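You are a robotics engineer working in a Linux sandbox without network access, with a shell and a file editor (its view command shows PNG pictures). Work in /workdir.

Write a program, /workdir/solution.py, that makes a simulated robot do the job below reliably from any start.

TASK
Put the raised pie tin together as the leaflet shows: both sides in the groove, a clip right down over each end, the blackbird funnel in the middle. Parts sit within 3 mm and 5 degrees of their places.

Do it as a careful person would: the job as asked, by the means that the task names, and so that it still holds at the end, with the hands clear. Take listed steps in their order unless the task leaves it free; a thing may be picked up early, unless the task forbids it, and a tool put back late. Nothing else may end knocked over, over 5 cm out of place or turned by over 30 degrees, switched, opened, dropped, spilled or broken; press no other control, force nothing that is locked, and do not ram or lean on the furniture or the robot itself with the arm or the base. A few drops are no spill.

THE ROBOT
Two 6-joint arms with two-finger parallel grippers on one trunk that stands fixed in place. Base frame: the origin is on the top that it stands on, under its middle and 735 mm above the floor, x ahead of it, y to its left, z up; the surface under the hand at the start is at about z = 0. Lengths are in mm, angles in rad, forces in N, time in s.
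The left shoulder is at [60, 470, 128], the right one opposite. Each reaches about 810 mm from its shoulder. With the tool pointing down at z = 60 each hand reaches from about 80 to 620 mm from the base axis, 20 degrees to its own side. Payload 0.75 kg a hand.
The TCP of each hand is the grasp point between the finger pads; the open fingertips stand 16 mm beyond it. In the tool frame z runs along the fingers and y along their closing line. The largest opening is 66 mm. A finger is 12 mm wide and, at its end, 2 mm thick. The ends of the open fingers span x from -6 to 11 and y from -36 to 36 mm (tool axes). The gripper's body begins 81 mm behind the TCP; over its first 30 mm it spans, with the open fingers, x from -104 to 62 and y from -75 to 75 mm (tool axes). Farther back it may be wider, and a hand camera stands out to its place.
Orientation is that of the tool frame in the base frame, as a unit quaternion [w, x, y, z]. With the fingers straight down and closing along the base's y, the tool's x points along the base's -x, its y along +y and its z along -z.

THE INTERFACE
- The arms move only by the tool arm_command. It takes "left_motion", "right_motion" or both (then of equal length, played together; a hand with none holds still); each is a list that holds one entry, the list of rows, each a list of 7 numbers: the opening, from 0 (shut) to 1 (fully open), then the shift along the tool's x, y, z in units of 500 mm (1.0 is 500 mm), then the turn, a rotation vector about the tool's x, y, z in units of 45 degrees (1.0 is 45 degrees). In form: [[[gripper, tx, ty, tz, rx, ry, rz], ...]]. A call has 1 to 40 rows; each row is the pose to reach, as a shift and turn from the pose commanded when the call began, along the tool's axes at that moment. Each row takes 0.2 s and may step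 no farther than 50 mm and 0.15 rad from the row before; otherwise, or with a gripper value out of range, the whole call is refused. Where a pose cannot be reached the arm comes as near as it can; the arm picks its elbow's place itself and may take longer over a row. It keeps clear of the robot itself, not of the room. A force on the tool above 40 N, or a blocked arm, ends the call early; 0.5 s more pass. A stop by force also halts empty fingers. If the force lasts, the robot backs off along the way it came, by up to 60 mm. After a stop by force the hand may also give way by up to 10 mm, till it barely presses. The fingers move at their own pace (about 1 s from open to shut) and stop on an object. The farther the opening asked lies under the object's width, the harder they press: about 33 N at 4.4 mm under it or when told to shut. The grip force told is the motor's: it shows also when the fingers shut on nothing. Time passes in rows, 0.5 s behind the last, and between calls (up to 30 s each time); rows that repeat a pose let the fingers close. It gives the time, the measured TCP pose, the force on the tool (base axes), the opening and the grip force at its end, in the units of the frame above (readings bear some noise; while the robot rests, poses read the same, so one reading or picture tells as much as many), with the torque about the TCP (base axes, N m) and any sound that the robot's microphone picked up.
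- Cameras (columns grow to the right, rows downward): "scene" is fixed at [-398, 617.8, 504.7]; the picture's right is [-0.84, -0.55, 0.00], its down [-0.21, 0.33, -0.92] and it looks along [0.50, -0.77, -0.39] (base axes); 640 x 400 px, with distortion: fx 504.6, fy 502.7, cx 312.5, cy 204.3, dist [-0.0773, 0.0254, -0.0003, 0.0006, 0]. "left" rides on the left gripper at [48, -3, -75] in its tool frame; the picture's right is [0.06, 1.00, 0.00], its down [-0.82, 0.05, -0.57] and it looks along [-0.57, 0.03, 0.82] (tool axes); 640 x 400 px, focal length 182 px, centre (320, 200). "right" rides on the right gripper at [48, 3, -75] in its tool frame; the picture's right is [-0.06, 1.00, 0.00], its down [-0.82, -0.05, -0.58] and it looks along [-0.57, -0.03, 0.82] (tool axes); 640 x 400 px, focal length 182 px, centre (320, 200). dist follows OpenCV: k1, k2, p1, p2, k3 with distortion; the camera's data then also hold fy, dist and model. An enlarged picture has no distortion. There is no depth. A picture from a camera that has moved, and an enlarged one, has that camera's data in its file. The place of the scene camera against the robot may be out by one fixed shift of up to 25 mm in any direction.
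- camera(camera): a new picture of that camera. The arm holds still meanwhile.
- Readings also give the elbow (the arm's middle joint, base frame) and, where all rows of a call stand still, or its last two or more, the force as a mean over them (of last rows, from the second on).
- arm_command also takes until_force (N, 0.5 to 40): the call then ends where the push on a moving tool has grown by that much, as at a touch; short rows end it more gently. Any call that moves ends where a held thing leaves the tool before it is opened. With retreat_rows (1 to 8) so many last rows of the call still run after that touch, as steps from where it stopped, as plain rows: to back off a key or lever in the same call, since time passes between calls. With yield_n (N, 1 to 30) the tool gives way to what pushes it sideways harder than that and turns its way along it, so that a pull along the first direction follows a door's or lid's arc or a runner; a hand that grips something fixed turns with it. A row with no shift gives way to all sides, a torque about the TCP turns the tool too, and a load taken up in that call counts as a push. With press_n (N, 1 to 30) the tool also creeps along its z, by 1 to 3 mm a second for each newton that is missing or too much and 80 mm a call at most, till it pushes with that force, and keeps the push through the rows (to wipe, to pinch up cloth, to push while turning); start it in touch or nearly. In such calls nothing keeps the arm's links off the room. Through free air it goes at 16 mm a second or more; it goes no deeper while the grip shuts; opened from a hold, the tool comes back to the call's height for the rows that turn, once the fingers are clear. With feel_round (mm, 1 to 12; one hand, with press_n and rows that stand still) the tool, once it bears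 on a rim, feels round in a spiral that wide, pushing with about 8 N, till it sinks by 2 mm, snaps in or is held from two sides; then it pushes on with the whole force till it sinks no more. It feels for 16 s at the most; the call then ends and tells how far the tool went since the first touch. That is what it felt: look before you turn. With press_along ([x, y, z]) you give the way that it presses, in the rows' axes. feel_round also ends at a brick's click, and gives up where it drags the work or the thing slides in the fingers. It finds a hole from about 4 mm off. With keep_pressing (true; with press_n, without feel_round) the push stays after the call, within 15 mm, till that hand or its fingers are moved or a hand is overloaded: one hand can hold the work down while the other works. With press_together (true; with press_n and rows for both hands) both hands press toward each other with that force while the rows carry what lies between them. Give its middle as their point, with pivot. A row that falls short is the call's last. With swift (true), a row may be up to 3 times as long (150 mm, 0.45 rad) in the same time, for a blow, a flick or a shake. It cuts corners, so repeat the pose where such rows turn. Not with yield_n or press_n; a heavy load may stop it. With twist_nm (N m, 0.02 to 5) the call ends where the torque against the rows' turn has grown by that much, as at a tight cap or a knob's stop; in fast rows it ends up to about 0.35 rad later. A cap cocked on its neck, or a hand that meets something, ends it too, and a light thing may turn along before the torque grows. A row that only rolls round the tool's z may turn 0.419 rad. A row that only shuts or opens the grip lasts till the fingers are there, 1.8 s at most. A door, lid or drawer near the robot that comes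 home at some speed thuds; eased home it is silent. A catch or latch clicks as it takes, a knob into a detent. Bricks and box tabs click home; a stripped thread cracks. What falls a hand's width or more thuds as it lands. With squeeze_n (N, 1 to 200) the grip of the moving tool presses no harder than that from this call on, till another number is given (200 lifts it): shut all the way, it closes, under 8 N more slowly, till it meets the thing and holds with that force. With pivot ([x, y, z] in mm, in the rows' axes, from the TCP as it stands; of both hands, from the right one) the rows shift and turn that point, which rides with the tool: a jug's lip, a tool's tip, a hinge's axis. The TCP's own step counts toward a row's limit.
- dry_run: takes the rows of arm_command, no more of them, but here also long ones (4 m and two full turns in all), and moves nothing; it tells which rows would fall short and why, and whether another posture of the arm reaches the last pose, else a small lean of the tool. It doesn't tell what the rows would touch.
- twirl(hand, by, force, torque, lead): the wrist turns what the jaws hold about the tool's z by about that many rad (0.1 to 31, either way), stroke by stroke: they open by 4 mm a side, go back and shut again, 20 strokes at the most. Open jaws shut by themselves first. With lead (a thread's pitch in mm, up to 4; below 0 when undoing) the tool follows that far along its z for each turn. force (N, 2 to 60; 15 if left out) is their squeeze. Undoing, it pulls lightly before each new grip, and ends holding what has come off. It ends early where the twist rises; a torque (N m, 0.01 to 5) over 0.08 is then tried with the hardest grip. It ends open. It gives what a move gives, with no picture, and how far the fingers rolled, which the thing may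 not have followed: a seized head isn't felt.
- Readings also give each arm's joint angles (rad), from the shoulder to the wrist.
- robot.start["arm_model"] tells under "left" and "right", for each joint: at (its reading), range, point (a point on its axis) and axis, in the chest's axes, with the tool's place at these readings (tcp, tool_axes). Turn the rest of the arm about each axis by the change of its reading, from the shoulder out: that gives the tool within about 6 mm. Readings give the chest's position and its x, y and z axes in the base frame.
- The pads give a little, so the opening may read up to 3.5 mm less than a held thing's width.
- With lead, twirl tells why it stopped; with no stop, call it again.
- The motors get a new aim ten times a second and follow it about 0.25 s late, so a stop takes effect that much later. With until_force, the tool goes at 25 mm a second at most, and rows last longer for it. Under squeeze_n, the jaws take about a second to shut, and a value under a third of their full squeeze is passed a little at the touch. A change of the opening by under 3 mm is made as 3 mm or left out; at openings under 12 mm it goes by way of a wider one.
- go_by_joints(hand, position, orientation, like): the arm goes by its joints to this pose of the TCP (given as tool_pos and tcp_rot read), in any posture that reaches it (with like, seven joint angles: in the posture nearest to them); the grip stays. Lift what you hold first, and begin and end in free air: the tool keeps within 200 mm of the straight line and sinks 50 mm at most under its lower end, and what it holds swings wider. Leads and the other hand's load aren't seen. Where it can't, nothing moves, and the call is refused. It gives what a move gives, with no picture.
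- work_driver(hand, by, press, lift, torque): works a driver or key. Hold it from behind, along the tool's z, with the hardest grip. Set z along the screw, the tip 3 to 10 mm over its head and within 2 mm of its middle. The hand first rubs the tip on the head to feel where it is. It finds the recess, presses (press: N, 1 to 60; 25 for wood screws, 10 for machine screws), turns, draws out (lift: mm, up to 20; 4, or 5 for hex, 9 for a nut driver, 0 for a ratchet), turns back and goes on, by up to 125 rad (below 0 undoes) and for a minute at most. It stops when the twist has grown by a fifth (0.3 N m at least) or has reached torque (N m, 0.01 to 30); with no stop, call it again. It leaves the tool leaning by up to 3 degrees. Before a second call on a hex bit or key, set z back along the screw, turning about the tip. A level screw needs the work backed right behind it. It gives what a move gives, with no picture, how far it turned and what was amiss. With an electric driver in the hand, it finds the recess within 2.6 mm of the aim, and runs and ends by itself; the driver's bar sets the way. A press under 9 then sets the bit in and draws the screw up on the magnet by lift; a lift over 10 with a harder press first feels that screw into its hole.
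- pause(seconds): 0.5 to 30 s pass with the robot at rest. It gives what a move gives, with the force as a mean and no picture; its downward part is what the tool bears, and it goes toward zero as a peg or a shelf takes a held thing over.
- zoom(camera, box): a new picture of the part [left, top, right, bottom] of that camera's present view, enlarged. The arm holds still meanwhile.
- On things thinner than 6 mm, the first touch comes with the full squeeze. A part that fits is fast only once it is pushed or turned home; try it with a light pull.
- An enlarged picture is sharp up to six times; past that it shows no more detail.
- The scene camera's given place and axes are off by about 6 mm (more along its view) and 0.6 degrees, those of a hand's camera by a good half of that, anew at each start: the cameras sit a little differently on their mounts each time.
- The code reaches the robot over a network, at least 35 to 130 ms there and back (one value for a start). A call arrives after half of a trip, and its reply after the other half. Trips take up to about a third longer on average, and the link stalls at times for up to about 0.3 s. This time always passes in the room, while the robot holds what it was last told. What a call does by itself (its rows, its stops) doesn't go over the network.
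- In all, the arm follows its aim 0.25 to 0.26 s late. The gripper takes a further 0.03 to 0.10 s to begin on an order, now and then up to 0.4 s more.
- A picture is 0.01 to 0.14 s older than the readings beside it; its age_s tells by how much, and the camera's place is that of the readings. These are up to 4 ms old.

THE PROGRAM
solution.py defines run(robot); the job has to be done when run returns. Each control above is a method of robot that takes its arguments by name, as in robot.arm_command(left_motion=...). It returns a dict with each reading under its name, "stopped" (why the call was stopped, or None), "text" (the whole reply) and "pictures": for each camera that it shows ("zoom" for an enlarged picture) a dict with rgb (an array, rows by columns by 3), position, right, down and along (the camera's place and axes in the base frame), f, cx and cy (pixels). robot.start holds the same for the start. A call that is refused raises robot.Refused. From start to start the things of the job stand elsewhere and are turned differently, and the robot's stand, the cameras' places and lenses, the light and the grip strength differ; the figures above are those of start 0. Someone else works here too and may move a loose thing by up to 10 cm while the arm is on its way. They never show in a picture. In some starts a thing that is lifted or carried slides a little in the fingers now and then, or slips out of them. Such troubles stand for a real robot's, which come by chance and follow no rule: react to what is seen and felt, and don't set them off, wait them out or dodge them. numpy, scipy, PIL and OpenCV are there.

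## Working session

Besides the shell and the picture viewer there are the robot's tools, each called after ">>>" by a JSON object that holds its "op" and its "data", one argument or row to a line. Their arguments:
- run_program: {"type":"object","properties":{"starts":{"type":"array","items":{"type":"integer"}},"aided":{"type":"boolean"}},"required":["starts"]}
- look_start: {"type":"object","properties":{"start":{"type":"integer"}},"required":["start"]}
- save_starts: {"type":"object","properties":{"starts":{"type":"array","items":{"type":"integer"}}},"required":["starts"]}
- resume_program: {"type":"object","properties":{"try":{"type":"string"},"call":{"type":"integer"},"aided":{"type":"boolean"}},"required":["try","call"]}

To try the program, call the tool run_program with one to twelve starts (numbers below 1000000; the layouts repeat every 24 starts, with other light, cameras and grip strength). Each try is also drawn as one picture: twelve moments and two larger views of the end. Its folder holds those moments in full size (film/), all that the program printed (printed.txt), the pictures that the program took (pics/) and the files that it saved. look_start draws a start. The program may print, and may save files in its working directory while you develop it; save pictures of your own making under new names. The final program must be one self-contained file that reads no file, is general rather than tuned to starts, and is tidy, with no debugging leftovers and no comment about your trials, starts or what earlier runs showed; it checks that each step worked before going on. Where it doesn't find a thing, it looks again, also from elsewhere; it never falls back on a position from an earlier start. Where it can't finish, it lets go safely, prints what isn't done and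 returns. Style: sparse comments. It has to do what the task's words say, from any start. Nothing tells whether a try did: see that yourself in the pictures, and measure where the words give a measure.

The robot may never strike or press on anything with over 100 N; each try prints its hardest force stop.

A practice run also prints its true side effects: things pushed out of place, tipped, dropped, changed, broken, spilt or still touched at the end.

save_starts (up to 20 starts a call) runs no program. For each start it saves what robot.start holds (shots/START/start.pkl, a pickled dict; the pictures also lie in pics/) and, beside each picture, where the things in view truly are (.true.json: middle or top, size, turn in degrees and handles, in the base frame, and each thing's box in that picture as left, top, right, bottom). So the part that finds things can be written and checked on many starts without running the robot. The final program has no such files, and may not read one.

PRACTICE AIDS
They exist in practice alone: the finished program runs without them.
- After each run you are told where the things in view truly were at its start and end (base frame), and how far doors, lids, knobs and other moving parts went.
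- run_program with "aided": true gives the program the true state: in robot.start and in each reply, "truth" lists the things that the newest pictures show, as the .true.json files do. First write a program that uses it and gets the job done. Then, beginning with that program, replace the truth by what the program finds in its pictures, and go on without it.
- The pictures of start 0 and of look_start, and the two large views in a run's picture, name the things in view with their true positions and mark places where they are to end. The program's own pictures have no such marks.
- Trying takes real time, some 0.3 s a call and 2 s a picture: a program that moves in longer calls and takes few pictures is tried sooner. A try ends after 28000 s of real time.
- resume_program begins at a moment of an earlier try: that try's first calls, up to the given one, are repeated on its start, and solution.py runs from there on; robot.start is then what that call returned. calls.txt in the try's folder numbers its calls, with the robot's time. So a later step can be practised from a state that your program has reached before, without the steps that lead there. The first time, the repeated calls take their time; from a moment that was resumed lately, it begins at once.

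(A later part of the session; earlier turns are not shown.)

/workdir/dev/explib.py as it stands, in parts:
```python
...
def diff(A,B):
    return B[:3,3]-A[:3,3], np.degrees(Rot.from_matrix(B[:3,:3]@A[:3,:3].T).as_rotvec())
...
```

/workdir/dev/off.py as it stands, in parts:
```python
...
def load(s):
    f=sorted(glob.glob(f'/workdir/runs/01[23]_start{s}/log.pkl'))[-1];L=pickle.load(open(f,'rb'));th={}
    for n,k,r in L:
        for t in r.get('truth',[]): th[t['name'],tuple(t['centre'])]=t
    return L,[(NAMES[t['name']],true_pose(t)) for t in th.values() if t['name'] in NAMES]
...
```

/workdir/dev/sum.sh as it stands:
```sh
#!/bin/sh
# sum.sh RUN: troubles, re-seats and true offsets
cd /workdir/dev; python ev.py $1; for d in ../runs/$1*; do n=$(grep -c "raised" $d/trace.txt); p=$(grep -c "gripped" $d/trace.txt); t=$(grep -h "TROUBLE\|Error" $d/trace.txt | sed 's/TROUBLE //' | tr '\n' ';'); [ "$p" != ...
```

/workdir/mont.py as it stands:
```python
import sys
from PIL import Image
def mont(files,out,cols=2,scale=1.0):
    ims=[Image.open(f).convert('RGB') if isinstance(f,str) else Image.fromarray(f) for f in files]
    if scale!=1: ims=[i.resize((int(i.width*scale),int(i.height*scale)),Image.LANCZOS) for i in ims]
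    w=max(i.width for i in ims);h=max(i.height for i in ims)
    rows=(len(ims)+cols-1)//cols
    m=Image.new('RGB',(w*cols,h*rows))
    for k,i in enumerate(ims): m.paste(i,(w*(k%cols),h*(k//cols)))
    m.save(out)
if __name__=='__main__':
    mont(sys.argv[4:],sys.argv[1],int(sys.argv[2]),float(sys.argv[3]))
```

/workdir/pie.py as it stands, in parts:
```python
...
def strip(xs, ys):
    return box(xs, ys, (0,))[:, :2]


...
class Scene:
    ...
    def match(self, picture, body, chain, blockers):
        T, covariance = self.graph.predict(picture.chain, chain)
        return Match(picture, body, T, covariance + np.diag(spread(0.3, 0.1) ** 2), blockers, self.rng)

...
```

```bash
cd /workdir && sh dev/sum.sh 030; grep -n "TROUBLE\|gripped\|lifted\|searched\|deliver\|^ *[0-9]* side\|^ *[0-9]* funnel\|staged\|pressed" runs/030_start412/trace.txt | cut -c1-200
```

```text
404 C+(0.7,-0.7,0|-1,0) C-(0.7,0.6,0|-1,0) F(0.8,0.7,0|0,0) S+(0.4,1.0,0|0,0) S-(0.4,-0.3,0|0,0)
411 C+(-0.9,-0.1,0|0,0) C-(0.9,0.1,0|0,0) F(0.0,0.0,0|0,0) S+(-0.1,0.5,0|0,0) S-(-0.8,0.5,0|0,0)
412 F(0.0,0.0,0|0,0) S-(-0.6,-0.7,0|-1,0)
413 C+(0.5,-0.8,0|1,0) C-(1.0,-1.8,0|-1,0) F(0.5,-0.9,0|-1,0) S+(1.3,-0.7,0|0,0) S-(0.6,-0.6,0|0,0)
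414 C+(0.6,1.3,0|0,0) C-(0.6,-0.5,0|0,0) F(0.2,1.0,0|0,0) S+(0.4,0.8,0|1,0) S-(0.8,-0.0,0|1,0)
415 C+(-0.7,0.1,0|2,0) C-(1.0,-1.1,0|0,0) F(0.0,0.0,0|-1,0) S+(0.4,0.2,0|0,0) S-(-0.4,-0.2,0|0,0)
416 C+(0.4,-0.5,0|1,0) C-(0.3,-1.6,0|0,1) F(0.0,0.0,0|0,0) S+(0.5,-0.4,0|0,0) S-(0.4,-0.7,0|0,0)
417 C+(-0.2,-1.3,0|-1,0) C-(-1.7,0.7,0|-1,0) F(-1.0,-0.3,0|0,0) S+(0.5,-0.2,0|-1,0) S-(-0.2,-0.8,0|-1,0)
418 C+(0.1,-0.7,0|0,0) C-(0.2,-0.3,0|0,0) F(0.3,-1.0,0|-1,0) S+(0.9,-0.2,0|0,0) S-(-0.6,-0.8,0|0,0)
419 C+(1.0,-1.0,0|-1,0) C-(-1.0,1.0,0|-1,0) F(0.0,0.0,0|1,0) S+(0.1,0.7,0|-1,0) S-(-1.0,-0.2,0|-1,0)
420 C+(0.1,-0.1,0|1,0) C-(-0.1,0.1,0|1,0) F(1.0,-0.2,0|0,0) S+(0.9,0.7,0|0,0) S-(0.2,0.2,0|0,0)
421 C+(0.0,-1.3,0|-1,0) C-(-0.0,1.3,0|-1,0) F(0.0,0.0,0|-1,0) S+(-0.2,1.2,0|-1,0) S-(-0.5,-0.0,0|-1,0)
411: picks 6 reseats 1 
412: picks 6 reseats 0  71 the side isn't where it was;205 the side slipped out;239 the side slipped out;277 the side slipped out;294 no hand can move the side;294 no hand can move the side;294 no hand can move the side;294 no hand can move the side;
414: picks 5 reseats 0  69 the side isn't where it was;
417: picks 6 reseats 0 137 the side slipped out;
1: 16    searched [-600.  708.] 8 [('base', True), ('clip holder', True), ('side', True), ('side', True), ('leaflet', True), ('funnel', True), ('clip', True), ('clip', True)]
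2: 16 funnel left [ 0.  0. 38.] 0 base
14: 32    gripped 31.6 [ 0.9 -0.8 -0.4 -0.   0.  -0. ]
17: 34    lifted 31.6 [ 0.6  0.3  2.7 -0.8 -1.9  0.2]
18: 34    deliver base [ 0.  0. 11.]
25: 43    staged 31.3 [-2.2 -0.4  3.4  1.   1.9 -0.4]
39: 56    pressed 0.0 [ 0.2 -0.6 -0.1  0.1  0.3  0. ]
46: 62 side right [ 0. 48. 72.] 16 base
53: 71 TROUBLE the side isn't where it was
54: 91    searched [-600.  708.] 8 [('side', True)] si58/66s1 si24/36s1 si59/69s0 si24/36s1 si59/69s0 si24/36s1
55: 91 side right [ 0. 48. 72.] -16 base
65:104    gripped 3.0 [-0.2 -0.2  0.   0.   0.   0. ]
68:106    lifted 3.0 [ 1.  -0.1  1.7  0.5 -0.8  0.4]
69:106    deliver base [0. 0. 4.]
79:118    staged 3.0 [-0.   0.4 -0.4 -0.5  0.7  0.2]
92:130    pressed 0.1 [ 0.3  0.1 -0.9  0.  -0.2 -0.1]
100:137 side left [64. 21. 72.] 16 base
110:149    gripped 2.4 [-0.  -0.3  0.4 -0.  -0.  -0. ]
113:151    lifted 2.4 [ 1.6  0.4  0.2 -0.7 -4.8  1.5]
126:187    searched [-600.  708.] 8 [('side', True)] si43/61s1 si73/79s1 si53/69s1 si43/61s1 si53/69s1 si43/61s1
127:187 side left [-23.  45.  72.] -8 base
137:199    gripped 2.4 [ 0.5 -0.1  1.   0.  -0.  -0. ]
140:201    lifted 2.4 [0. 0. 0. 0. 0. 0.]
141:201    deliver base [0. 0. 4.]
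142:205 TROUBLE the side slipped out
143:224    searched [-600.  708.] 8 [('side', True)] si46/48s1 si28/40s1 si41/54s1 si28/40s1 si41/54s1 si28/39s1
144:224 side left [-23.  45.  72.] -16 base
154:236    gripped 2.7 [-0.3  0.3  0.5 -0.  -0.  -0. ]
155:239 TROUBLE the side slipped out
156:258    searched [-600.  708.] 8 [('side', True)] si24/32s1 si90/115s1 si45/54s1 si24/32s1 si45/54s1 si24/32s1
157:258 side left [-23.  45.  72.] 16 base
167:270    gripped 3.0 [-0.2 -0.1  0.6 -0.   0.   0. ]
170:272    lifted 3.0 [ 2.4 -0.8  1.6  1.3 -1.2 -2.5]
171:272    deliver base [0. 0. 4.]
172:277 TROUBLE the side slipped out
173:294    searched [-600.  708.] 8 [('side', True)] si19/21s1 si64/79s1 si34/40s1 si19/22s2 si35/39s2 si19/22s2
174:294 TROUBLE no hand can move the side
175:294 TROUBLE no hand can move the side
176:294 TROUBLE no hand can move the side
177:294 TROUBLE no hand can move the side
```

View /workdir/runs/030_start412/film.png

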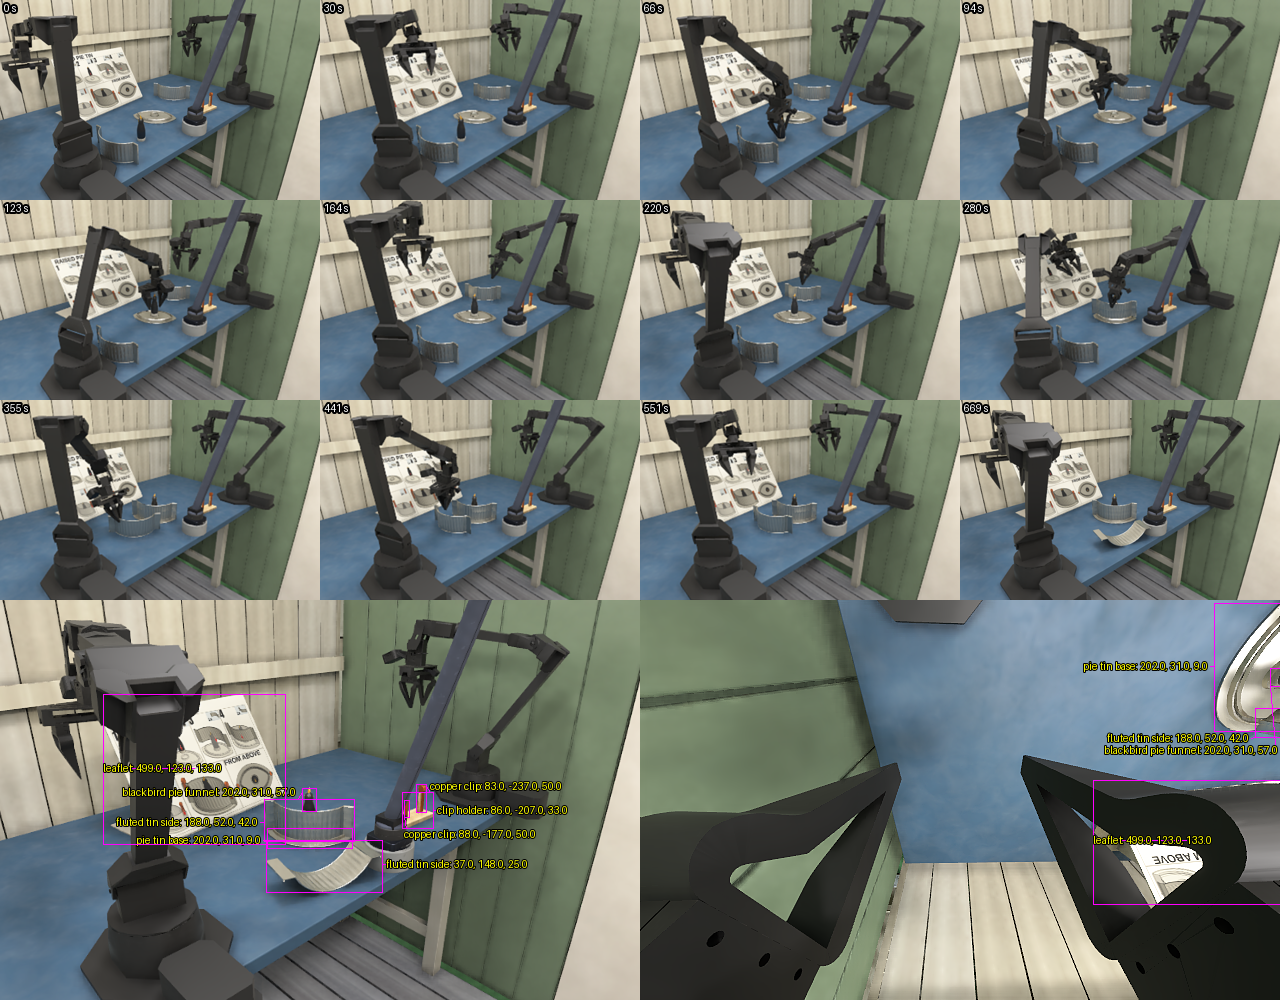

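```bash
cd /workdir && sed -n 100,175p runs/030_start412/trace.txt | cut -c1-220; cat dev/tr2.sh; cat dev/tr.sh
```

```text
137 side left [64. 21. 72.] 16 base
140    reviewed si17/23s1 si22/32s1 si64/64s2
141    look left 328 side:True si61/64s1
    err side[-4.   3.8 -0.5  0.1]t0
141    sigma 0.52
145    look left 288 side:True si53/61s1
    err side[-4.   3.7 -0.5  0.1]t0
147    look left 244 side:True si49/57s1
    err side[-3.9  3.7 -0.5  0. ]t0
148    settle 1 [[0.3, 0.2, 0.2]]
149    gripped 2.4 [-0.  -0.3  0.4 -0.  -0.  -0. ]
151    look left 235 side:True si26/30s2
    err side[-3.5  3.8 -0.8  0.2]t5
151    lifted 2.4 [ 1.6  0.4  0.2 -0.7 -4.8  1.5]
154    down [-0.  -0.  38.6] [-2.1  3.9 -1.2]
155    down [ 0.5 -1.4 36.1] [ 0.6 -0.4  1.6]
156    down [ 1.  -1.5 33. ] [-0.6 -1.5  1.5]
157    down [ 0.1  0.2 30.7] [-0.2 -1.6  1.9]
158    down [ 0.8  0.1 27. ] [-0.3 -1.2  1.1]
159    down [-0.4 -0.5 24.3] [1.3 0.9 1.7]
160    down [ 0.1 -0.4 20.6] [ 0.6 -1.1  1.6]
161    down [-0.3  0.2 16.9] [ 0.1 -1.2  1.8]
162    down [ 0.3 -0.4 14.6] [-0.5 -0.4  1.2]
163    down [-0.4 -0.2 12.5] [ 0.2 -0.5  3.4]
164    down [ 1.  -0.1 10.6] [ 0.7 -0.7  5.2]
165    down [ 2.2 -1.1  8.7] [ 2.5  1.2 10. ]
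187    searched [-600.  708.] 8 [('side', True)] si43/61s1 si73/79s1 si53/69s1 si43/61s1 si53/69s1 si43/61s1
187 side left [-23.  45.  72.] -8 base
190    reviewed si32/37s3 si78/80s1
191    look left 283 side:True si75/80s1
    err side[-1.8  3.4 -0.5  0.9]t0
191    sigma 0.51
195    look left 258 side:True si40/42s1
    err side[-1.8  3.4 -0.5  0.9]t0
197    look left 229 side:True si33/37s1
    err side[-1.8  3.5 -0.5  0.9]t0
198    settle 1 [[0.0, 0.3, 0.6]]
199    gripped 2.4 [ 0.5 -0.1  1.   0.  -0.  -0. ]
201    look left 182 side:None si6/14s2 si10/14s1 si11/14s1 si12/14s1 si11/14s1 si12/14s1
    err side[-1.6  5.1  0.6  3.8]t0
201    lifted 2.4 [0. 0. 0. 0. 0. 0.]
201    deliver base [0. 0. 4.]
205 TROUBLE the side slipped out
224    searched [-600.  708.] 8 [('side', True)] si46/48s1 si28/40s1 si41/54s1 si28/40s1 si41/54s1 si28/39s1
224 side left [-23.  45.  72.] -16 base
227    reviewed si34/37s1 si70/82s1 fu28/45s1 fu38/52s1
228    look left 296 side:True si77/82s1
    err side[-1.9  3.6 -0.5  0.3]t0
228    sigma 0.48
232    look left 271 side:True si39/40s1
    err side[-1.9  3.6 -0.5  0.3]t0
234    look left 242 side:True si34/37s1
    err side[-1.9  3.6 -0.5  0.3]t0
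235    settle 1 [[-0.3, -0.5, 0.2]]
236    gripped 2.7 [-0.3  0.3  0.5 -0.  -0.  -0. ]
239 TROUBLE the side slipped out
258    searched [-600.  708.] 8 [('side', True)] si24/32s1 si90/115s1 si45/54s1 si24/32s1 si45/54s1 si24/32s1
258 side left [-23.  45.  72.] 16 base
261    reviewed si32/42s1 si36/40s1 si73/76s2
262    look left 272 side:True si74/77s2
    err side[-2.6  3.7 -0.5  0.7]t0
262    sigma 0.43
266    look left 241 side:True si63/67s1
    err side[-2.5  3.7 -0.5  0.7]t0
268    look left 182 side:True si54/58s1
    err side[-2.5  3.7 -0.5  0.7]t0
269    settle 1 [[0.1, -0.0, 0.4]]
270    gripped 3.0 [-0.2 -0.1  0.6 -0.   0.   0. ]
272    look left 182 side:True si20/21s3
    err side[-2.1  4.9  9.1 -2.2]t0
272    lifted 3.0 [ 2.4 -0.8  1.6  1.3 -1.2 -2.5]
272    deliver base [0. 0. 4.]
277 TROUBLE the side slipped out
294    searched [-600.  708.] 8 [('side', True)] si19/21s1 si64/79s1 si34/40s1 si19/22s2 si35/39s2 si19/22s2
294 TROUBLE no hand can move the side
294 TROUBLE no hand can move the side
#!/bin/sh
# tr2.sh RUN from to: trace with errors
sed 's/   */ /g; s/ [a-z]*\( holder\)\?:None//g; s/clip holder/holder/; s/look //' /workdir/runs/$1*/trace.txt | awk -v a=$2 -v b=$3 '$1=="err"{if(p)print;next}{p=($1+0>=a && $1+0<=b)}p' | grep -v -e sigma | cut -c1-140
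#!/bin/sh
# tr.sh RUN from to
awk -v a=${2:-0} -v b=${3:-9999} '$1+0>=a && $1+0<=b && $1 ~ /^[0-9]+$/' /workdir/runs/$1*/trace.txt | grep -v -e ' sigma' | sed 's/   */ /g; s/look //; s/True/T/g; s/False/F/g; s/ [a-z]*\( holder\)\?:None//g; s/clip holder/holder/' | awk '$2=="settle"{print $1,$2,$3;next}{print}' | cut -c1-160
```

```bash
cd /workdir/dev && cat > g1.py <<'EOF'
"""g1.py RUN hand a b: readings and true places of sides per call"""
from off import *
d=glob.glob(f'/workdir/runs/{sys.argv[1]}*')[0];L=pickle.load(open(d+'/log.pkl','rb'));h=sys.argv[2];kind=sys.argv[5] if len(sys.argv)>5 else 'side'
for i in range(int(sys.argv[3]),int(sys.argv[4])):
    n,k,r=L[i]
    if not isinstance(r,dict): print(i,n,r);continue
    rows=len(k.get(h+'_motion',[[]])[0]) if isinstance(k,dict) else 0
    t=[(e['centre'],e['yaw'],e['tilt']) for e in r.get('truth',[]) if kind in e['name'] and 'holder' not in e['name']]
    print(i,n[:4],rows,round(r.get('time_s',0),1),r.get(h+'_tool_pos'),r.get(h+'_grip_width'),r.get(h+'_finger_force'),r.get(h+'_contact_force'),r.get('stopped') and r['stopped'][:60],t if n in('camera','zoom') or t else '', 'THUD' if 'thud' in r.get('text','') else '')
EOF
python g1.py 030_start412 left 197 208; python g1.py 030_start412 left 234 242;python g1.py 030_start412 left 268 280
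```

```text
197 zoom 0 0 None None None None None [([141.0, 190.0, 38.0], 56.0, 0), ([188.0, 52.0, 42.0], 34.0, 0)] 
198 arm_ 6 425.8 [104.8, 179.1, 74.0] 24.3 0.1 [-1.1, 0.4, 2.9] None [([141.0, 190.0, 38.0], 56.0, 0), ([188.0, 52.0, 42.0], 34.0, 0)] 
199 arm_ 4 427.6 [105.3, 179.0, 73.8] 2.4 23.7 [-0.5, -1.6, 6.1] None [([142.0, 188.0, 38.0], 53.0, 0), ([188.0, 52.0, 42.0], 34.0, 0)] 
200 arm_ 8 429.9 [105.1, 179.5, 96.0] 2.4 24.1 [-0.9, -0.3, -4.8] None [([141.0, 189.0, 59.0], 53.0, 0), ([188.0, 52.0, 42.0], 34.0, 0)] 
201 came 0 0 None None None None None [([141.0, 189.0, 59.0], 53.0, 0), ([188.0, 52.0, 42.0], 34.0, 0)] 
202 arm_ 16 434.9 [156.1, 193.9, 100.6] 2.4 24.2 [1.0, -5.5, -1.3] None [([191.0, 185.0, 64.0], 17.0, 1), ([188.0, 52.0, 42.0], 34.0, 0)] 
203 arm_ 20 437.3 [188.1, 196.7, 105.4] 0.0 16.9 [-0.1, -0.7, 0.5] stopped in row 7 (left hand): the held thing left the tool;  [([199.0, 183.0, 38.0], 8.0, 0), ([188.0, 52.0, 42.0], 34.0, 0)] 
204 paus 0 438.4 [188.1, 196.7, 105.4] 0.0 17.7 [0.9, -1.3, 0.8] None [([199.0, 183.0, 38.0], 8.0, 0), ([188.0, 52.0, 42.0], 34.0, 0)] 
205 go_b 0 439.3 [188.1, 196.7, 105.4] 0.0 17.3 [-0.5, -0.1, -0.8] None [([199.0, 183.0, 38.0], 8.0, 0), ([188.0, 52.0, 42.0], 34.0, 0)] 
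206 arm_ 5 440.9 [187.5, 196.8, 109.4] 0.0 17.1 [0.5, 0.0, -3.4] None [([199.0, 183.0, 38.0], 8.0, 0), ([188.0, 52.0, 42.0], 34.0, 0)] 
207 arm_ 9 443.4 [181.9, 196.4, 146.2] 0.0 17.6 [0.8, -0.1, -2.8] None [([199.0, 183.0, 38.0], 8.0, 0), ([188.0, 52.0, 42.0], 34.0, 0)] 
234 zoom 0 0 None None None None None [([199.0, 183.0, 38.0], 8.0, 0), ([188.0, 52.0, 42.0], 34.0, 0)] 
235 arm_ 6 506.5 [166.3, 197.3, 72.2] 23.5 0.1 [-0.2, -0.7, 2.5] None [([199.0, 183.0, 38.0], 8.0, 0), ([188.0, 52.0, 42.0], 34.0, 0)] 
236 arm_ 4 508.4 [166.7, 197.5, 71.8] 2.7 24.2 [-1.3, -0.4, 4.3] None [([199.0, 182.0, 38.0], 5.0, 0), ([188.0, 52.0, 42.0], 34.0, 0)] 
237 arm_ 9 511.1 [167.2, 197.4, 94.0] 0.0 18.8 [0.0, -1.2, -0.4] stopped in row 9 (left hand): the held thing left the tool;  [([195.0, 183.0, 38.0], 12.0, 0), ([188.0, 52.0, 42.0], 34.0, 0)] 
238 paus 0 512.2 [167.2, 197.4, 94.0] 0.0 19.1 [-0.5, -1.6, 0.2] None [([195.0, 183.0, 38.0], 12.0, 0), ([188.0, 52.0, 42.0], 34.0, 0)] 
239 go_b 0 513.1 [167.2, 197.4, 94.0] 0.0 19.0 [0.0, 1.2, -0.1] None [([195.0, 183.0, 38.0], 12.0, 0), ([188.0, 52.0, 42.0], 34.0, 0)] 
240 arm_ 5 514.7 [166.9, 197.4, 96.3] 0.0 18.9 [1.1, 0.4, -4.6] None [([195.0, 183.0, 38.0], 12.0, 0), ([188.0, 52.0, 42.0], 34.0, 0)] 
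241 arm_ 11 517.6 [153.0, 192.7, 144.3] 0.0 18.9 [0.5, 0.2, -3.0] None [([195.0, 183.0, 38.0], 12.0, 0), ([188.0, 52.0, 42.0], 34.0, 0)] 
268 came 0 0 None None None None None [([195.0, 183.0, 38.0], 12.0, 0), ([188.0, 52.0, 42.0], 34.0, 0)] 
269 arm_ 6 582.9 [160.7, 195.4, 72.5] 23.8 0.1 [-1.2, -0.8, 2.9] None [([195.0, 183.0, 38.0], 12.0, 0), ([188.0, 52.0, 42.0], 34.0, 0)] 
270 arm_ 4 584.7 [160.7, 195.6, 71.7] 3.0 24.1 [-1.4, 0.0, 3.5] None [([196.0, 185.0, 38.0], 17.0, 0), ([188.0, 52.0, 42.0], 34.0, 0)] 
271 arm_ 9 587.2 [159.4, 195.7, 93.7] 3.0 23.8 [-0.3, -0.1, -4.3] None [([195.0, 185.0, 48.0], 18.0, 0), ([188.0, 52.0, 42.0], 34.0, 0)] 
272 came 0 0 None None None None None [([195.0, 185.0, 48.0], 18.0, 0), ([188.0, 52.0, 42.0], 34.0, 0)] 
273 arm_ 12 598.3 [122.0, 186.2, 131.7] 3.0 23.9 [-0.2, 5.5, -2.2] None [([161.0, 184.0, 87.0], 34.0, 2), ([188.0, 52.0, 42.0], 34.0, 0)] 
274 arm_ 15 602.0 [98.5, 148.9, 173.3] 3.0 23.5 [-0.7, 6.1, -2.6] None [([134.0, 163.0, 128.0], 64.0, 2), ([188.0, 52.0, 42.0], 34.0, 0)] 
275 arm_ 19 604.4 [99.6, 118.9, 188.4] 0.0 19.1 [-0.3, -2.2, 1.0] stopped in row 8 (left hand): the held thing left the tool;  [([37.0, 148.0, 25.0], 75.0, 90), ([188.0, 52.0, 42.0], 34.0, 0)] 
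276 paus 0 605.5 [99.6, 118.9, 188.4] 0.0 19.5 [-0.4, -2.4, 0.6] None [([37.0, 148.0, 25.0], 75.0, 90), ([188.0, 52.0, 42.0], 34.0, 0)] 
277 go_b 0 606.4 [99.6, 118.9, 188.4] 0.0 18.6 [0.0, 0.6, -1.7] None [([37.0, 148.0, 25.0], 75.0, 90), ([188.0, 52.0, 42.0], 34.0, 0)] 
278 arm_ 4 608.6 [99.8, 118.4, 188.4] 65.9 0.0 [0.2, -1.1, -1.8] None [([37.0, 148.0, 25.0], 75.0, 90), ([188.0, 52.0, 42.0], 34.0, 0)] 
279 arm_ 21 613.5 [280.2, 260.4, 275.6] 65.9 0.0 [3.1, -3.7, 2.2] None [([37.0, 148.0, 25.0], 75.0, 90), ([188.0, 52.0, 42.0], 34.0, 0)] 
```

```bash
cd /workdir/dev && cat > g2.py <<'EOF'
"""grasps of sides and what came of them"""
import glob,re,sys,collections,json,os
import numpy as np
rows=[]
for f in sorted(glob.glob('/workdir/runs/0[12-9]*_start*/trace.txt')):
    run=f.split('/')[-2]
    if run[:3] in('026','028') or int(run[:3])<15: continue
    cur=None
    for l in open(f):
        m=re.match(r' *(\d+) (side|clip|funnel) (left|right) \[ *(\S+) +(\S+) +(\S+) *\] (\S+)',l)
        if m: cur=dict(run=run,call=int(m[1]),kind=m[2],hand=m[3],x=float(m[4]),y=float(m[5]),lean=int(m[7]),w=None,out='')
        elif cur and 'gripped' in l: cur['w']=float(l.split()[2]);cur['g']=int(l.split()[0]);rows.append(cur)
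        elif cur and 'TROUBLE' in l and cur['w'] is not None and('slip' in l or 'slid' in l or 'hangs' in l) and not cur['out']: cur['out']=l.split('TROUBLE')[1].strip();cur['at']=int(l.split()[0])
S=[r for r in rows if r['kind']=='side']
c=collections.defaultdict(lambda:[0,0,[]])
for r in S: k=abs(round(r['x']));c[k][0]+=1;c[k][1]+=bool(r['out']);c[k][2].append(r['w'])
for k in sorted(c): print(k,c[k][:2],np.percentile(c[k][2],[0,25,50,75,100]))
print({k:sum(r['kind']==k for r in rows) for k in('funnel','side','clip')})
for r in rows:
    if r['out']: print(r['run'],r['kind'],r['hand'],r['x'],r['lean'],r['w'],r['g'],r['at'],r['out'])
EOF
python g2.py
```

```text
0 [136, 4] [2.1 2.5 2.8 2.9 3.3]
23 [66, 7] [2.2 2.3 2.5 2.6 3. ]
45 [4, 0] [2.7   2.7   2.75  2.825 2.9  ]
64 [4, 0] [2.3   2.375 2.45  2.5   2.5  ]
{'funnel': 106, 'side': 210, 'clip': 202}
021_start49 funnel left 0.0 10 31.5 29 56 the funnel slipped out
022_start50 side left 0.0 -8 2.9 77 84 the side slipped out
023_start71 side right 23.0 24 2.8 126 131 the side slipped out
023_start75 side left 23.0 -8 2.6 113 129 the side hangs too low
023_start79 side right 0.0 -8 3.0 68 74 the side slipped out
023_start81 side right 23.0 -8 2.5 153 158 the side slipped out
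024_start90 side left 0.0 -24 2.9 136 142 the side slipped out
029_start402 clip right 2.0 -16 15.0 275 278 the clip slipped out
029_start406 side right 0.0 0 2.9 97 102 the side slipped out
030_start412 side left -23.0 -8 2.4 199 205 the side slipped out
030_start412 side left -23.0 -16 2.7 236 239 the side slipped out
030_start412 side left -23.0 16 3.0 270 277 the side slipped out
030_start417 side right 23.0 -8 2.5 132 137 the side slipped out
```

```bash
cd /workdir/dev && cat > g3.py <<'EOF'
"""how high things are carried"""
from off import *
import re
out=[]
for d in sorted(glob.glob('/workdir/runs/029*')+glob.glob('/workdir/runs/03*')):
    if not os.path.exists(d+'/log.pkl'): continue
    L=pickle.load(open(d+'/log.pkl','rb'));row=[];cur=None
    for l in open(d+'/trace.txt'):
        m=re.match(r' *(\d+) (side|clip|funnel) (left|right)',l)
        if m: kind,hand=m[2],m[3]
        elif 'gripped' in l: g=int(l.split()[0])
        elif 'staged' in l:
            e=int(l.split()[0]);z=[(r[hand+'_tool_pos'][2],r['time_s']) for n,k,r in L[g:e] if isinstance(r,dict) and hand+'_motion' in k]
            if z: row.append(f"{kind[0]}{hand[0]}{max(a for a,b in z)-L[g][2][hand+'_tool_pos'][2]:.0f}/{len(z)}")
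    print(d[-3:],*row)
EOF
python g3.py
```

```text
303 fl46/7 sl42/8 sr124/12 cr91/6 cr93/7
400 fl40/6 sr39/7 sl42/8 cr90/6 cr92/7
401 fl48/6 sl40/7 sr38/7 cr90/6 cl88/8
402 fl42/8 fr28/3 sl43/10 sr37/8 cr87/5
403 fl41/6 sr42/6 sl33/5 cr87/6 cl95/10
404 fr46/6 sr36/8 sr36/19 sl33/6 cr90/6
405 fl62/5 fr30/3 sl38/8 sr39/8 cr87/5 cr92/7
406 fl38/6 sr44/9 sl34/6 cr92/6 cr92/11
407 fl43/6 sl39/9 sr33/8 cr91/7 cl86/10
408 fl39/8 sl40/7 sr35/7 cr96/6 cr90/10
409 fl43/7 sr33/7 sl36/7 cr90/7 cr89/7
410 fl49/11 sl34/5 sr34/7 cr92/6 cr91/8
404 fr44/6 sl40/8 sr197/12 cr86/6 cr100/9
411 fl43/5 sr38/7 sl44/10 cr89/5 cr88/8
412 fl49/8 sr49/8
413 fl43/6 sr39/8 sl37/5 cr86/7 cl89/12
414 fr45/7 sl40/6 sr33/6 cr86/5 cr94/7
415 fl44/6 sr35/7 sl40/11 cr89/5 cl93/7
416 fr46/9 sr37/6 sl37/8 cl94/7 cl87/6
417 fr46/6 sl40/7 sr39/5 cr89/6 cr88/9
418 fl45/5 sr40/8 sl40/7 cr86/5 cr91/8
419 fl41/6 sl43/8 sr40/9 cr88/7 cr93/6
420 fl42/7 sr44/6 sl33/7 cr88/5 cr93/6
421 fl47/6 sr42/7 sl76/9 cr89/6 cr96/11
```

```bash
cd /workdir/dev && cat > g4.py <<'EOF'
"""slides: jumps of the held thing's true place in the tool's frame"""
from off import *
import re
from scipy.spatial.transform import Rotation as Ro
n_=collections=__import__('collections').Counter()
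for d in sorted(glob.glob('/workdir/runs/02[0-59]*')+glob.glob('/workdir/runs/03*')):
    if not os.path.exists(d+'/log.pkl') or not os.path.exists(d+'/trace.txt'): continue
    L=pickle.load(open(d+'/log.pkl','rb'));g=None
    for l in open(d+'/trace.txt'):
        m=re.match(r' *(\d+) (side|clip|funnel) (left|right)',l)
        if m: kind,hand=m[2],m[3]
        elif 'gripped' in l: g=int(l.split()[0])
        elif g and('staged' in l or 'TROUBLE' in l):
            e=int(l.split()[0]);P=[];n_[kind]+=1
            for i in range(g,min(e+1,len(L))):
                n,k,r=L[i]
                if isinstance(r,dict) and hand+'_tool_pos' in r and r.get('truth'):
                    p=np.array(r[hand+'_tool_pos']);c=[t for t in r['truth'] if kind in t['name'] and 'holder' not in t['name']]
                    if c:
                        t=min(c,key=lambda t:np.linalg.norm(t['centre']-p))
                        if np.linalg.norm(t['centre']-p)<130:P.append((i,r['time_s'],p[2]-t['centre'][2],r[hand+'_grip_width'],t['tilt'],r[hand+'_finger_force']))
            if len(P)>1:
                P=np.array(P);j=np.diff(P[:,2])
                if j.max()>3.5: k=j.argmax();print(d[-12:],kind,'call',int(P[k+1,0])-g,'t',round(P[k+1,1]-P[0,1],1),'drop',j[j>2].round(0),'w',P[k,3],P[k+1,3],'tilt',P[k+1,4],'F',P[0,5])
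            g=None
print(n_)
EOF
python g4.py
```

```text
/020_start13 side call 3 t 13.3 drop [4.] w 3.0 3.0 tilt 3.0 F 21.6
/020_start17 clip call 4 t 21.6 drop [4.] w 12.6 12.6 tilt 1.0 F 31.7
/021_start18 clip call 4 t 21.4 drop [4.] w 12.5 12.5 tilt 1.0 F 31.3
/021_start23 clip call 4 t 19.7 drop [4.] w 12.9 12.9 tilt 4.0 F 33.4
/021_start49 funnel call 3 t 11.3 drop [26.] w 31.5 29.4 tilt 2.0 F 24.8
s/021_start5 clip call 1 t 3.6 drop [10.] w 7.8 7.8 tilt 3.0 F 32.9
/021_start50 clip call 25 t 53.8 drop [ 3. 54.] w 28.2 28.2 tilt 0.0 F 32.6
/022_start49 side call 6 t 14.3 drop [7.] w 2.9 2.3 tilt 1.0 F 24.8
/022_start49 clip call 1 t 3.4 drop [7.] w 15.0 15.0 tilt 0.0 F 24.9
s/022_start5 clip call 10 t 35.4 drop [3. 4. 3. 3.] w 14.8 14.8 tilt 1.0 F 32.7
/022_start50 side call 3 t 5.9 drop [22.] w 2.9 1.6 tilt 12.0 F 32.5
/022_start51 side call 4 t 8.3 drop [4.] w 2.7 2.3 tilt 1.0 F 32.6
/022_start51 clip call 6 t 15.6 drop [2. 4.] w 14.8 14.8 tilt 0.0 F 33.1
/022_start59 clip call 1 t 3.6 drop [6. 3.] w 15.0 15.0 tilt 0.0 F 28.8
/023_start71 side call 3 t 6.0 drop [24.] w 2.8 0.0 tilt 0.0 F 32.5
/023_start75 side call 4 t 10.0 drop [4.] w 2.9 2.9 tilt 0.0 F 24.8
/023_start75 side call 9 t 35.5 drop [2. 6. 6.] w 2.3 2.3 tilt 11.0 F 24.9
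/023_start77 clip call 11 t 38.3 drop [3. 4. 3.] w 14.8 14.8 tilt 1.0 F 32.5
/023_start79 funnel call 3 t 6.5 drop [5.] w 31.4 31.4 tilt 1.0 F 29.8
/023_start79 side call 4 t 9.9 drop [37.] w 3.0 0.0 tilt 7.0 F 30.4
/023_start79 side call 9 t 24.5 drop [3. 4. 4.] w 2.2 2.2 tilt 12.0 F 29.5
/023_start81 funnel call 3 t 4.5 drop [5.] w 31.5 31.6 tilt 1.0 F 24.4
/023_start81 side call 1 t 2.2 drop [17. 10.] w 2.5 2.7 tilt 1.0 F 23.8
/023_start82 clip call 5 t 15.0 drop [4.] w 14.7 14.7 tilt 1.0 F 33.3
/024_start83 clip call 1 t 3.4 drop [5. 2.] w 14.9 14.9 tilt 1.0 F 32.7
/024_start90 side call 4 t 9.4 drop [15. 25.] w 2.9 0.0 tilt 0.0 F 32.8
/024_start92 side call 5 t 16.6 drop [8.] w 2.2 2.2 tilt 9.0 F 31.7
/024_start93 side call 1 t 2.4 drop [10.] w 2.6 2.6 tilt 1.0 F 33.3
025_start200 funnel call 4 t 9.3 drop [ 3. 30.] w 31.5 39.3 tilt 16.0 F 33.1
025_start200 funnel call 5 t 11.1 drop [4.] w 31.5 31.5 tilt 2.0 F 32.5
025_start200 side call 1 t 2.6 drop [5.] w 2.7 2.7 tilt 2.0 F 32.6
029_start400 side call 1 t 2.5 drop [9.] w 2.6 2.6 tilt 0.0 F 33.4
029_start405 funnel call 1 t 2.4 drop [20.] w 31.5 31.1 tilt 8.0 F 30.1
029_start405 side call 6 t 16.8 drop [5.] w 2.3 2.3 tilt 2.0 F 29.6
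029_start406 side call 3 t 7.2 drop [23.] w 2.9 0.0 tilt 0.0 F 21.0
029_start406 side call 9 t 33.8 drop [4.] w 3.0 3.0 tilt 3.0 F 20.7
030_start404 side call 3 t 14.7 drop [4. 2.] w 2.2 2.2 tilt 21.0 F 31.3
030_start412 funnel call 1 t 2.4 drop [5. 4.] w 31.6 31.6 tilt 0.0 F 24.3
030_start412 side call 4 t 9.7 drop [31.] w 2.4 0.0 tilt 0.0 F 23.7
030_start412 side call 1 t 2.7 drop [22.] w 2.7 0.0 tilt 0.0 F 24.2
030_start412 side call 1 t 2.5 drop [12.] w 3.0 3.0 tilt 0.0 F 24.1
030_start413 clip call 9 t 32.3 drop [4. 4.] w 14.8 14.8 tilt 1.0 F 33.6
030_start414 side call 3 t 5.4 drop [4.] w 2.8 2.2 tilt 2.0 F 26.2
030_start415 side call 4 t 12.5 drop [5.] w 2.2 2.2 tilt 6.0 F 33.2
030_start417 side call 3 t 6.0 drop [28.] w 2.5 0.0 tilt 0.0 F 22.1
Counter({'side': 166, 'clip': 146, 'funnel': 85})
```

>>> {"op": "run_program", "data": {
  "starts": [422,423,424,425,426,427,428,429,430,431,432,433],
  "aided": true
}}

```text
start 422: the program ran to its end; ended at 771 s after 370 calls; force stops 0; side effects: none; picture: runs/031_start422/film.png
truly, at the start (base frame, mm): pie tin base middle [229.0, -86.0, 9.0], turned -100.0 degrees; fluted tin side middle [238.0, 274.0, 38.0], turned -12.0 degrees; fluted tin side middle [401.0, -360.0, 38.0], turned -18.0 degrees; copper clip middle [14.0, -243.0, 50.0], turned -116.0 degrees; blackbird pie funnel middle [224.0, 131.0, 46.0], turned 157.0 degrees; leaflet middle [457.0, -48.0, 133.0], turned -97.0 degrees
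truly, at the end (base frame, mm): pie tin base middle [230.0, -87.0, 9.0], turned -100.0 degrees; fluted tin side middle [206.0, -82.0, 42.0], turned 79.0 degrees; fluted tin side middle [254.0, -91.0, 42.0], turned -101.0 degrees; copper clip middle [213.0, -174.0, 63.0], turned -100.0 degrees; copper clip middle [247.0, 3.0, 63.0], turned -100.0 degrees; blackbird pie funnel middle [230.0, -86.0, 57.0], turned 79.0 degrees; clip holder middle [28.0, -217.0, 33.0], turned -115.0 degrees
the second side: the side slipped out
the second side: the side slipped out

start 423: the program ran to its end; ended at 588 s after 294 calls; force stops 0; side effects: none; picture: runs/031_start423/film.png
truly, at the start (base frame, mm): pie tin base middle [179.0, 4.0, 9.0], turned 85.0 degrees; fluted tin side middle [338.0, 322.0, 38.0], turned -14.0 degrees; fluted tin side middle [258.0, -249.0, 38.0], turned -97.0 degrees; copper clip middle [95.0, -202.0, 50.0], turned -114.0 degrees; copper clip middle [71.0, -257.0, 50.0], turned -114.0 degrees; blackbird pie funnel middle [173.0, 187.0, 46.0], turned 103.0 degrees; leaflet middle [483.0, -93.0, 133.0], turned -76.0 degrees; clip holder middle [83.0, -229.0, 33.0], turned -114.0 degrees
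truly, at the end (base frame, mm): pie tin base middle [179.0, 3.0, 9.0], turned 85.0 degrees; fluted tin side middle [204.0, 1.0, 42.0], turned -95.0 degrees; fluted tin side middle [155.0, 6.0, 42.0], turned 85.0 degrees; copper clip middle [187.0, 93.0, 63.0], turned -95.0 degrees; copper clip middle [171.0, -86.0, 63.0], turned -94.0 degrees; blackbird pie funnel middle [180.0, 3.0, 57.0], turned -94.0 degrees; clip holder middle [83.0, -229.0, 33.0], turned -113.0 degrees; leaflet middle [483.0, -93.0, 133.0], turned -76.0 degrees

start 424: the program ran to its end; ended at 620 s after 314 calls; force stops 0; side effects: none; picture: runs/031_start424/film.png
truly, at the start (base frame, mm): pie tin base middle [191.0, -46.0, 9.0], turned 100.0 degrees; fluted tin side middle [234.0, 306.0, 38.0], turned 101.0 degrees; fluted tin side middle [235.0, -363.0, 38.0], turned 163.0 degrees; copper clip middle [30.0, -221.0, 50.0], turned -79.0 degrees; copper clip middle [42.0, -280.0, 50.0], turned -79.0 degrees; blackbird pie funnel middle [-20.0, 177.0, 46.0], turned -146.0 degrees; leaflet middle [435.0, 14.0, 133.0], turned -81.0 degrees; clip holder middle [36.0, -251.0, 33.0], turned -79.0 degrees
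truly, at the end (base frame, mm): pie tin base middle [190.0, -46.0, 9.0], turned 100.0 degrees; fluted tin side middle [166.0, -51.0, 42.0], turned 100.0 degrees; fluted tin side middle [214.0, -42.0, 42.0], turned -80.0 degrees; copper clip middle [174.0, 41.0, 63.0], turned -79.0 degrees; copper clip middle [206.0, -134.0, 63.0], turned -80.0 degrees; blackbird pie funnel middle [190.0, -47.0, 57.0], turned -80.0 degrees; clip holder middle [36.0, -251.0, 33.0], turned -79.0 degrees

start 425: the program ran to its end; ended at 646 s after 320 calls; force stops 0; side effects: none; picture: runs/031_start425/film.png
truly, at the start (base frame, mm): pie tin base middle [253.0, 63.0, 9.0], turned 88.0 degrees; fluted tin side middle [333.0, 355.0, 38.0], turned 47.0 degrees; fluted tin side middle [283.0, -280.0, 38.0], turned -100.0 degrees; copper clip middle [124.0, -118.0, 50.0], turned -64.0 degrees; copper clip middle [150.0, -172.0, 50.0], turned -64.0 degrees; blackbird pie funnel middle [158.0, 238.0, 46.0], turned 21.0 degrees; leaflet middle [495.0, -67.0, 133.0], turned -103.0 degrees; clip holder middle [137.0, -145.0, 33.0], turned -64.0 degrees
truly, at the end (base frame, mm): pie tin base middle [253.0, 63.0, 9.0], turned 88.0 degrees; fluted tin side middle [229.0, 64.0, 42.0], turned 88.0 degrees; fluted tin side middle [278.0, 62.0, 42.0], turned -92.0 degrees; copper clip middle [257.0, 152.0, 63.0], turned 87.0 degrees; copper clip middle [250.0, -27.0, 63.0], turned -92.0 degrees; blackbird pie funnel middle [253.0, 63.0, 57.0], turned 88.0 degrees; clip holder middle [136.0, -146.0, 33.0], turned -65.0 degrees
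the funnel: the funnel isn't where it was

start 426: the program ran to its end; ended at 816 s after 386 calls; force stops 0; side effects: none; picture: runs/031_start426/film.png
truly, at the start (base frame, mm): pie tin base middle [189.0, -15.0, 9.0], turned -102.0 degrees; fluted tin side middle [275.0, 274.0, 38.0], turned -106.0 degrees; fluted tin side middle [260.0, -335.0, 38.0], turned 110.0 degrees; copper clip middle [43.0, -165.0, 50.0], turned -77.0 degrees; copper clip middle [57.0, -224.0, 50.0], turned -77.0 degrees; blackbird pie funnel middle [96.0, 243.0, 46.0], turned -141.0 degrees; leaflet middle [500.0, 66.0, 133.0], turned -102.0 degrees
truly, at the end (base frame, mm): pie tin base middle [189.0, -14.0, 9.0], turned -102.0 degrees; fluted tin side middle [164.0, -8.0, 42.0], turned 77.0 degrees; fluted tin side middle [212.0, -19.0, 42.0], turned -103.0 degrees; copper clip middle [169.0, -101.0, 63.0], turned -102.0 degrees; copper clip middle [208.0, 74.0, 63.0], turned -103.0 degrees; blackbird pie funnel middle [189.0, -13.0, 57.0], turned 76.0 degrees; clip holder middle [50.0, -195.0, 33.0], turned -77.0 degrees
the funnel: the left hand stopped: stopped in row 23 (left hand): the arm was blocked; the commanded pose is now the measured one
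the funnel: the left hand stopped: out of reach
the second side: the side isn't where it was
the second side: the side slipped out
the second side: the side slipped out
the second clip: the clip slipped out

start 427: the program ran to its end; ended at 648 s after 302 calls; force stops 0; side effects: none; picture: runs/031_start427/film.png
truly, at the start (base frame, mm): pie tin base middle [188.0, 49.0, 9.0], turned 15.0 degrees; fluted tin side middle [272.0, 196.0, 38.0], turned 7.0 degrees; fluted tin side middle [242.0, -255.0, 38.0], turned 111.0 degrees; copper clip middle [49.0, -192.0, 50.0], turned -87.0 degrees; blackbird pie funnel middle [50.0, 177.0, 46.0], turned -157.0 degrees
truly, at the end (base frame, mm): pie tin base middle [188.0, 52.0, 9.0], turned 15.0 degrees; fluted tin side middle [180.0, 75.0, 42.0], turned 16.0 degrees; fluted tin side middle [195.0, 28.0, 42.0], turned -164.0 degrees; copper clip middle [274.0, 77.0, 63.0], turned 16.0 degrees; copper clip middle [101.0, 28.0, 63.0], turned -164.0 degrees; blackbird pie funnel middle [188.0, 52.0, 57.0], turned 14.0 degrees; clip holder middle [49.0, -162.0, 33.0], turned -87.0 degrees

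start 428: the program ran to its end; ended at 600 s after 293 calls; force stops 0; side effects: none; picture: runs/031_start428/film.png
truly, at the start (base frame, mm): pie tin base middle [186.0, -6.0, 9.0], turned 49.0 degrees; fluted tin side middle [106.0, 265.0, 38.0], turned 146.0 degrees; fluted tin side middle [290.0, -352.0, 38.0], turned 29.0 degrees; copper clip middle [32.0, -272.0, 50.0], turned -68.0 degrees; copper clip middle [55.0, -328.0, 50.0], turned -68.0 degrees; blackbird pie funnel middle [-5.0, -127.0, 46.0], turned -121.0 degrees; clip holder middle [44.0, -300.0, 33.0], turned -68.0 degrees; leaflet middle [437.0, -24.0, 133.0], turned -89.0 degrees
truly, at the end (base frame, mm): pie tin base middle [187.0, -6.0, 9.0], turned 49.0 degrees; fluted tin side middle [206.0, -22.0, 42.0], turned -131.0 degrees; fluted tin side middle [169.0, 11.0, 42.0], turned 49.0 degrees; copper clip middle [129.0, -72.0, 63.0], turned -131.0 degrees; copper clip middle [247.0, 63.0, 63.0], turned 49.0 degrees; blackbird pie funnel middle [188.0, -5.0, 57.0], turned -132.0 degrees; clip holder middle [44.0, -300.0, 33.0], turned -68.0 degrees

start 429: the program ran to its end; ended at 156 s after 59 calls; force stops 0; side effects: none; picture: runs/031_start429/film.png
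truly, at the start (base frame, mm): pie tin base middle [183.0, -56.0, 9.0], turned -84.0 degrees; fluted tin side middle [196.0, 315.0, 38.0], turned 30.0 degrees; fluted tin side middle [272.0, -340.0, 38.0], turned 92.0 degrees; copper clip middle [9.0, -188.0, 50.0], turned -85.0 degrees; copper clip middle [14.0, -248.0, 50.0], turned -85.0 degrees; blackbird pie funnel middle [120.0, 96.0, 46.0], turned 93.0 degrees
truly, at the end (base frame, mm): pie tin base middle [183.0, -56.0, 9.0], turned -84.0 degrees; fluted tin side middle [196.0, 315.0, 38.0], turned 30.0 degrees; fluted tin side middle [272.0, -340.0, 38.0], turned 92.0 degrees; copper clip middle [9.0, -188.0, 50.0], turned -85.0 degrees; copper clip middle [14.0, -248.0, 50.0], turned -85.0 degrees; blackbird pie funnel middle [75.0, 88.0, 16.0], turned 80.0 degrees; clip holder middle [11.0, -218.0, 33.0], turned -85.0 degrees
the funnel: the funnel slipped out
the funnel: no hand can move the funnel
the funnel: no hand can move the funnel
the funnel: no hand can move the funnel
the funnel: no hand can move the funnel
the funnel: no hand can move the funnel
the funnel: no hand can move the funnel
Not done: the funnel, the first side, the second side, the first clip, the second clip

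start 430: the program ran to its end; ended at 594 s after 295 calls; force stops 0; side effects: none; picture: runs/031_start430/film.png
truly, at the start (base frame, mm): pie tin base middle [156.0, -37.0, 9.0], turned -77.0 degrees; fluted tin side middle [132.0, 197.0, 38.0], turned -84.0 degrees; fluted tin side middle [263.0, -287.0, 38.0], turned -100.0 degrees; copper clip middle [14.0, -102.0, 50.0], turned -94.0 degrees; copper clip middle [9.0, -162.0, 50.0], turned -94.0 degrees; blackbird pie funnel middle [-22.0, 130.0, 46.0], turned 39.0 degrees; leaflet middle [455.0, 61.0, 133.0], turned -83.0 degrees; clip holder middle [12.0, -132.0, 33.0], turned -94.0 degrees
truly, at the end (base frame, mm): pie tin base middle [158.0, -40.0, 9.0], turned -78.0 degrees; fluted tin side middle [182.0, -35.0, 42.0], turned -78.0 degrees; fluted tin side middle [134.0, -45.0, 42.0], turned 102.0 degrees; copper clip middle [139.0, 47.0, 63.0], turned -78.0 degrees; copper clip middle [177.0, -128.0, 63.0], turned -77.0 degrees; blackbird pie funnel middle [158.0, -41.0, 57.0], turned 97.0 degrees

start 431: the program ran to its end; ended at 593 s after 245 calls; force stops 0; side effects: rp bird is still touched; picture: runs/031_start431/film.png
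truly, at the start (base frame, mm): pie tin base middle [203.0, 114.0, 9.0], turned 69.0 degrees; fluted tin side middle [300.0, 364.0, 38.0], turned -155.0 degrees; fluted tin side middle [260.0, -233.0, 38.0], turned 56.0 degrees; copper clip middle [69.0, -156.0, 50.0], turned -110.0 degrees; copper clip middle [49.0, -212.0, 50.0], turned -110.0 degrees; blackbird pie funnel middle [34.0, 315.0, 46.0], turned 6.0 degrees; leaflet middle [501.0, -12.0, 133.0], turned -80.0 degrees; clip holder middle [59.0, -184.0, 33.0], turned -110.0 degrees
truly, at the end (base frame, mm): pie tin base middle [203.0, 114.0, 9.0], turned 69.0 degrees; fluted tin side middle [300.0, 364.0, 38.0], turned -155.0 degrees; fluted tin side middle [260.0, -233.0, 38.0], turned 56.0 degrees; copper clip middle [69.0, -156.0, 50.0], turned -110.0 degrees; copper clip middle [49.0, -212.0, 50.0], turned -110.0 degrees; blackbird pie funnel middle [84.0, 336.0, 34.0], turned -2.0 degrees; clip holder middle [59.0, -184.0, 33.0], turned -110.0 degrees
the funnel: the funnel slipped out
the funnel: can't find the funnel
the funnel: the funnel isn't where it was
the funnel: can't find the funnel
the funnel: the funnel isn't where it was
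the funnel: the funnel isn't where it was
the funnel: the funnel isn't where it was
Not done: the funnel, the first side, the second side, the first clip, the second clip

start 432: the program ran to its end; ended at 623 s after 315 calls; force stops 0; side effects: none; picture: runs/031_start432/film.png
truly, at the start (base frame, mm): pie tin base middle [195.0, -79.0, 9.0], turned 46.0 degrees; fluted tin side middle [225.0, 254.0, 38.0], turned 112.0 degrees; fluted tin side middle [241.0, -387.0, 38.0], turned 82.0 degrees; copper clip middle [12.0, -254.0, 50.0], turned -85.0 degrees; copper clip middle [16.0, -313.0, 50.0], turned -85.0 degrees; blackbird pie funnel middle [114.0, 181.0, 46.0], turned -60.0 degrees; leaflet middle [487.0, -97.0, 133.0], turned -84.0 degrees; clip holder middle [14.0, -284.0, 33.0], turned -85.0 degrees
truly, at the end (base frame, mm): pie tin base middle [195.0, -80.0, 9.0], turned 46.0 degrees; fluted tin side middle [177.0, -62.0, 42.0], turned 46.0 degrees; fluted tin side middle [213.0, -97.0, 42.0], turned -134.0 degrees; copper clip middle [132.0, -144.0, 63.0], turned -134.0 degrees; copper clip middle [258.0, -15.0, 63.0], turned -134.0 degrees; blackbird pie funnel middle [195.0, -80.0, 57.0], turned 45.0 degrees; clip holder middle [14.0, -284.0, 33.0], turned -85.0 degrees; leaflet middle [487.0, -97.0, 133.0], turned -84.0 degrees
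the second side: the side isn't where it was

start 433: the program ran to its end; ended at 590 s after 288 calls; force stops 0; side effects: none; picture: runs/031_start433/film.png
truly, at the start (base frame, mm): pie tin base middle [192.0, -72.0, 9.0], turned -31.0 degrees; fluted tin side middle [122.0, 303.0, 38.0], turned 51.0 degrees; fluted tin side middle [244.0, -338.0, 38.0], turned -55.0 degrees; copper clip middle [92.0, -271.0, 50.0], turned -77.0 degrees; copper clip middle [106.0, -329.0, 50.0], turned -77.0 degrees; blackbird pie funnel middle [22.0, 123.0, 46.0], turned 103.0 degrees; clip holder middle [99.0, -300.0, 33.0], turned -77.0 degrees; leaflet middle [492.0, 2.0, 133.0], turned -97.0 degrees
truly, at the end (base frame, mm): pie tin base middle [192.0, -73.0, 9.0], turned -31.0 degrees; fluted tin side middle [205.0, -52.0, 42.0], turned -31.0 degrees; fluted tin side middle [180.0, -94.0, 42.0], turned 149.0 degrees; copper clip middle [116.0, -26.0, 63.0], turned 149.0 degrees; copper clip middle [269.0, -119.0, 63.0], turned -31.0 degrees; blackbird pie funnel middle [193.0, -74.0, 57.0], turned 149.0 degrees; clip holder middle [99.0, -300.0, 33.0], turned -77.0 degrees
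```

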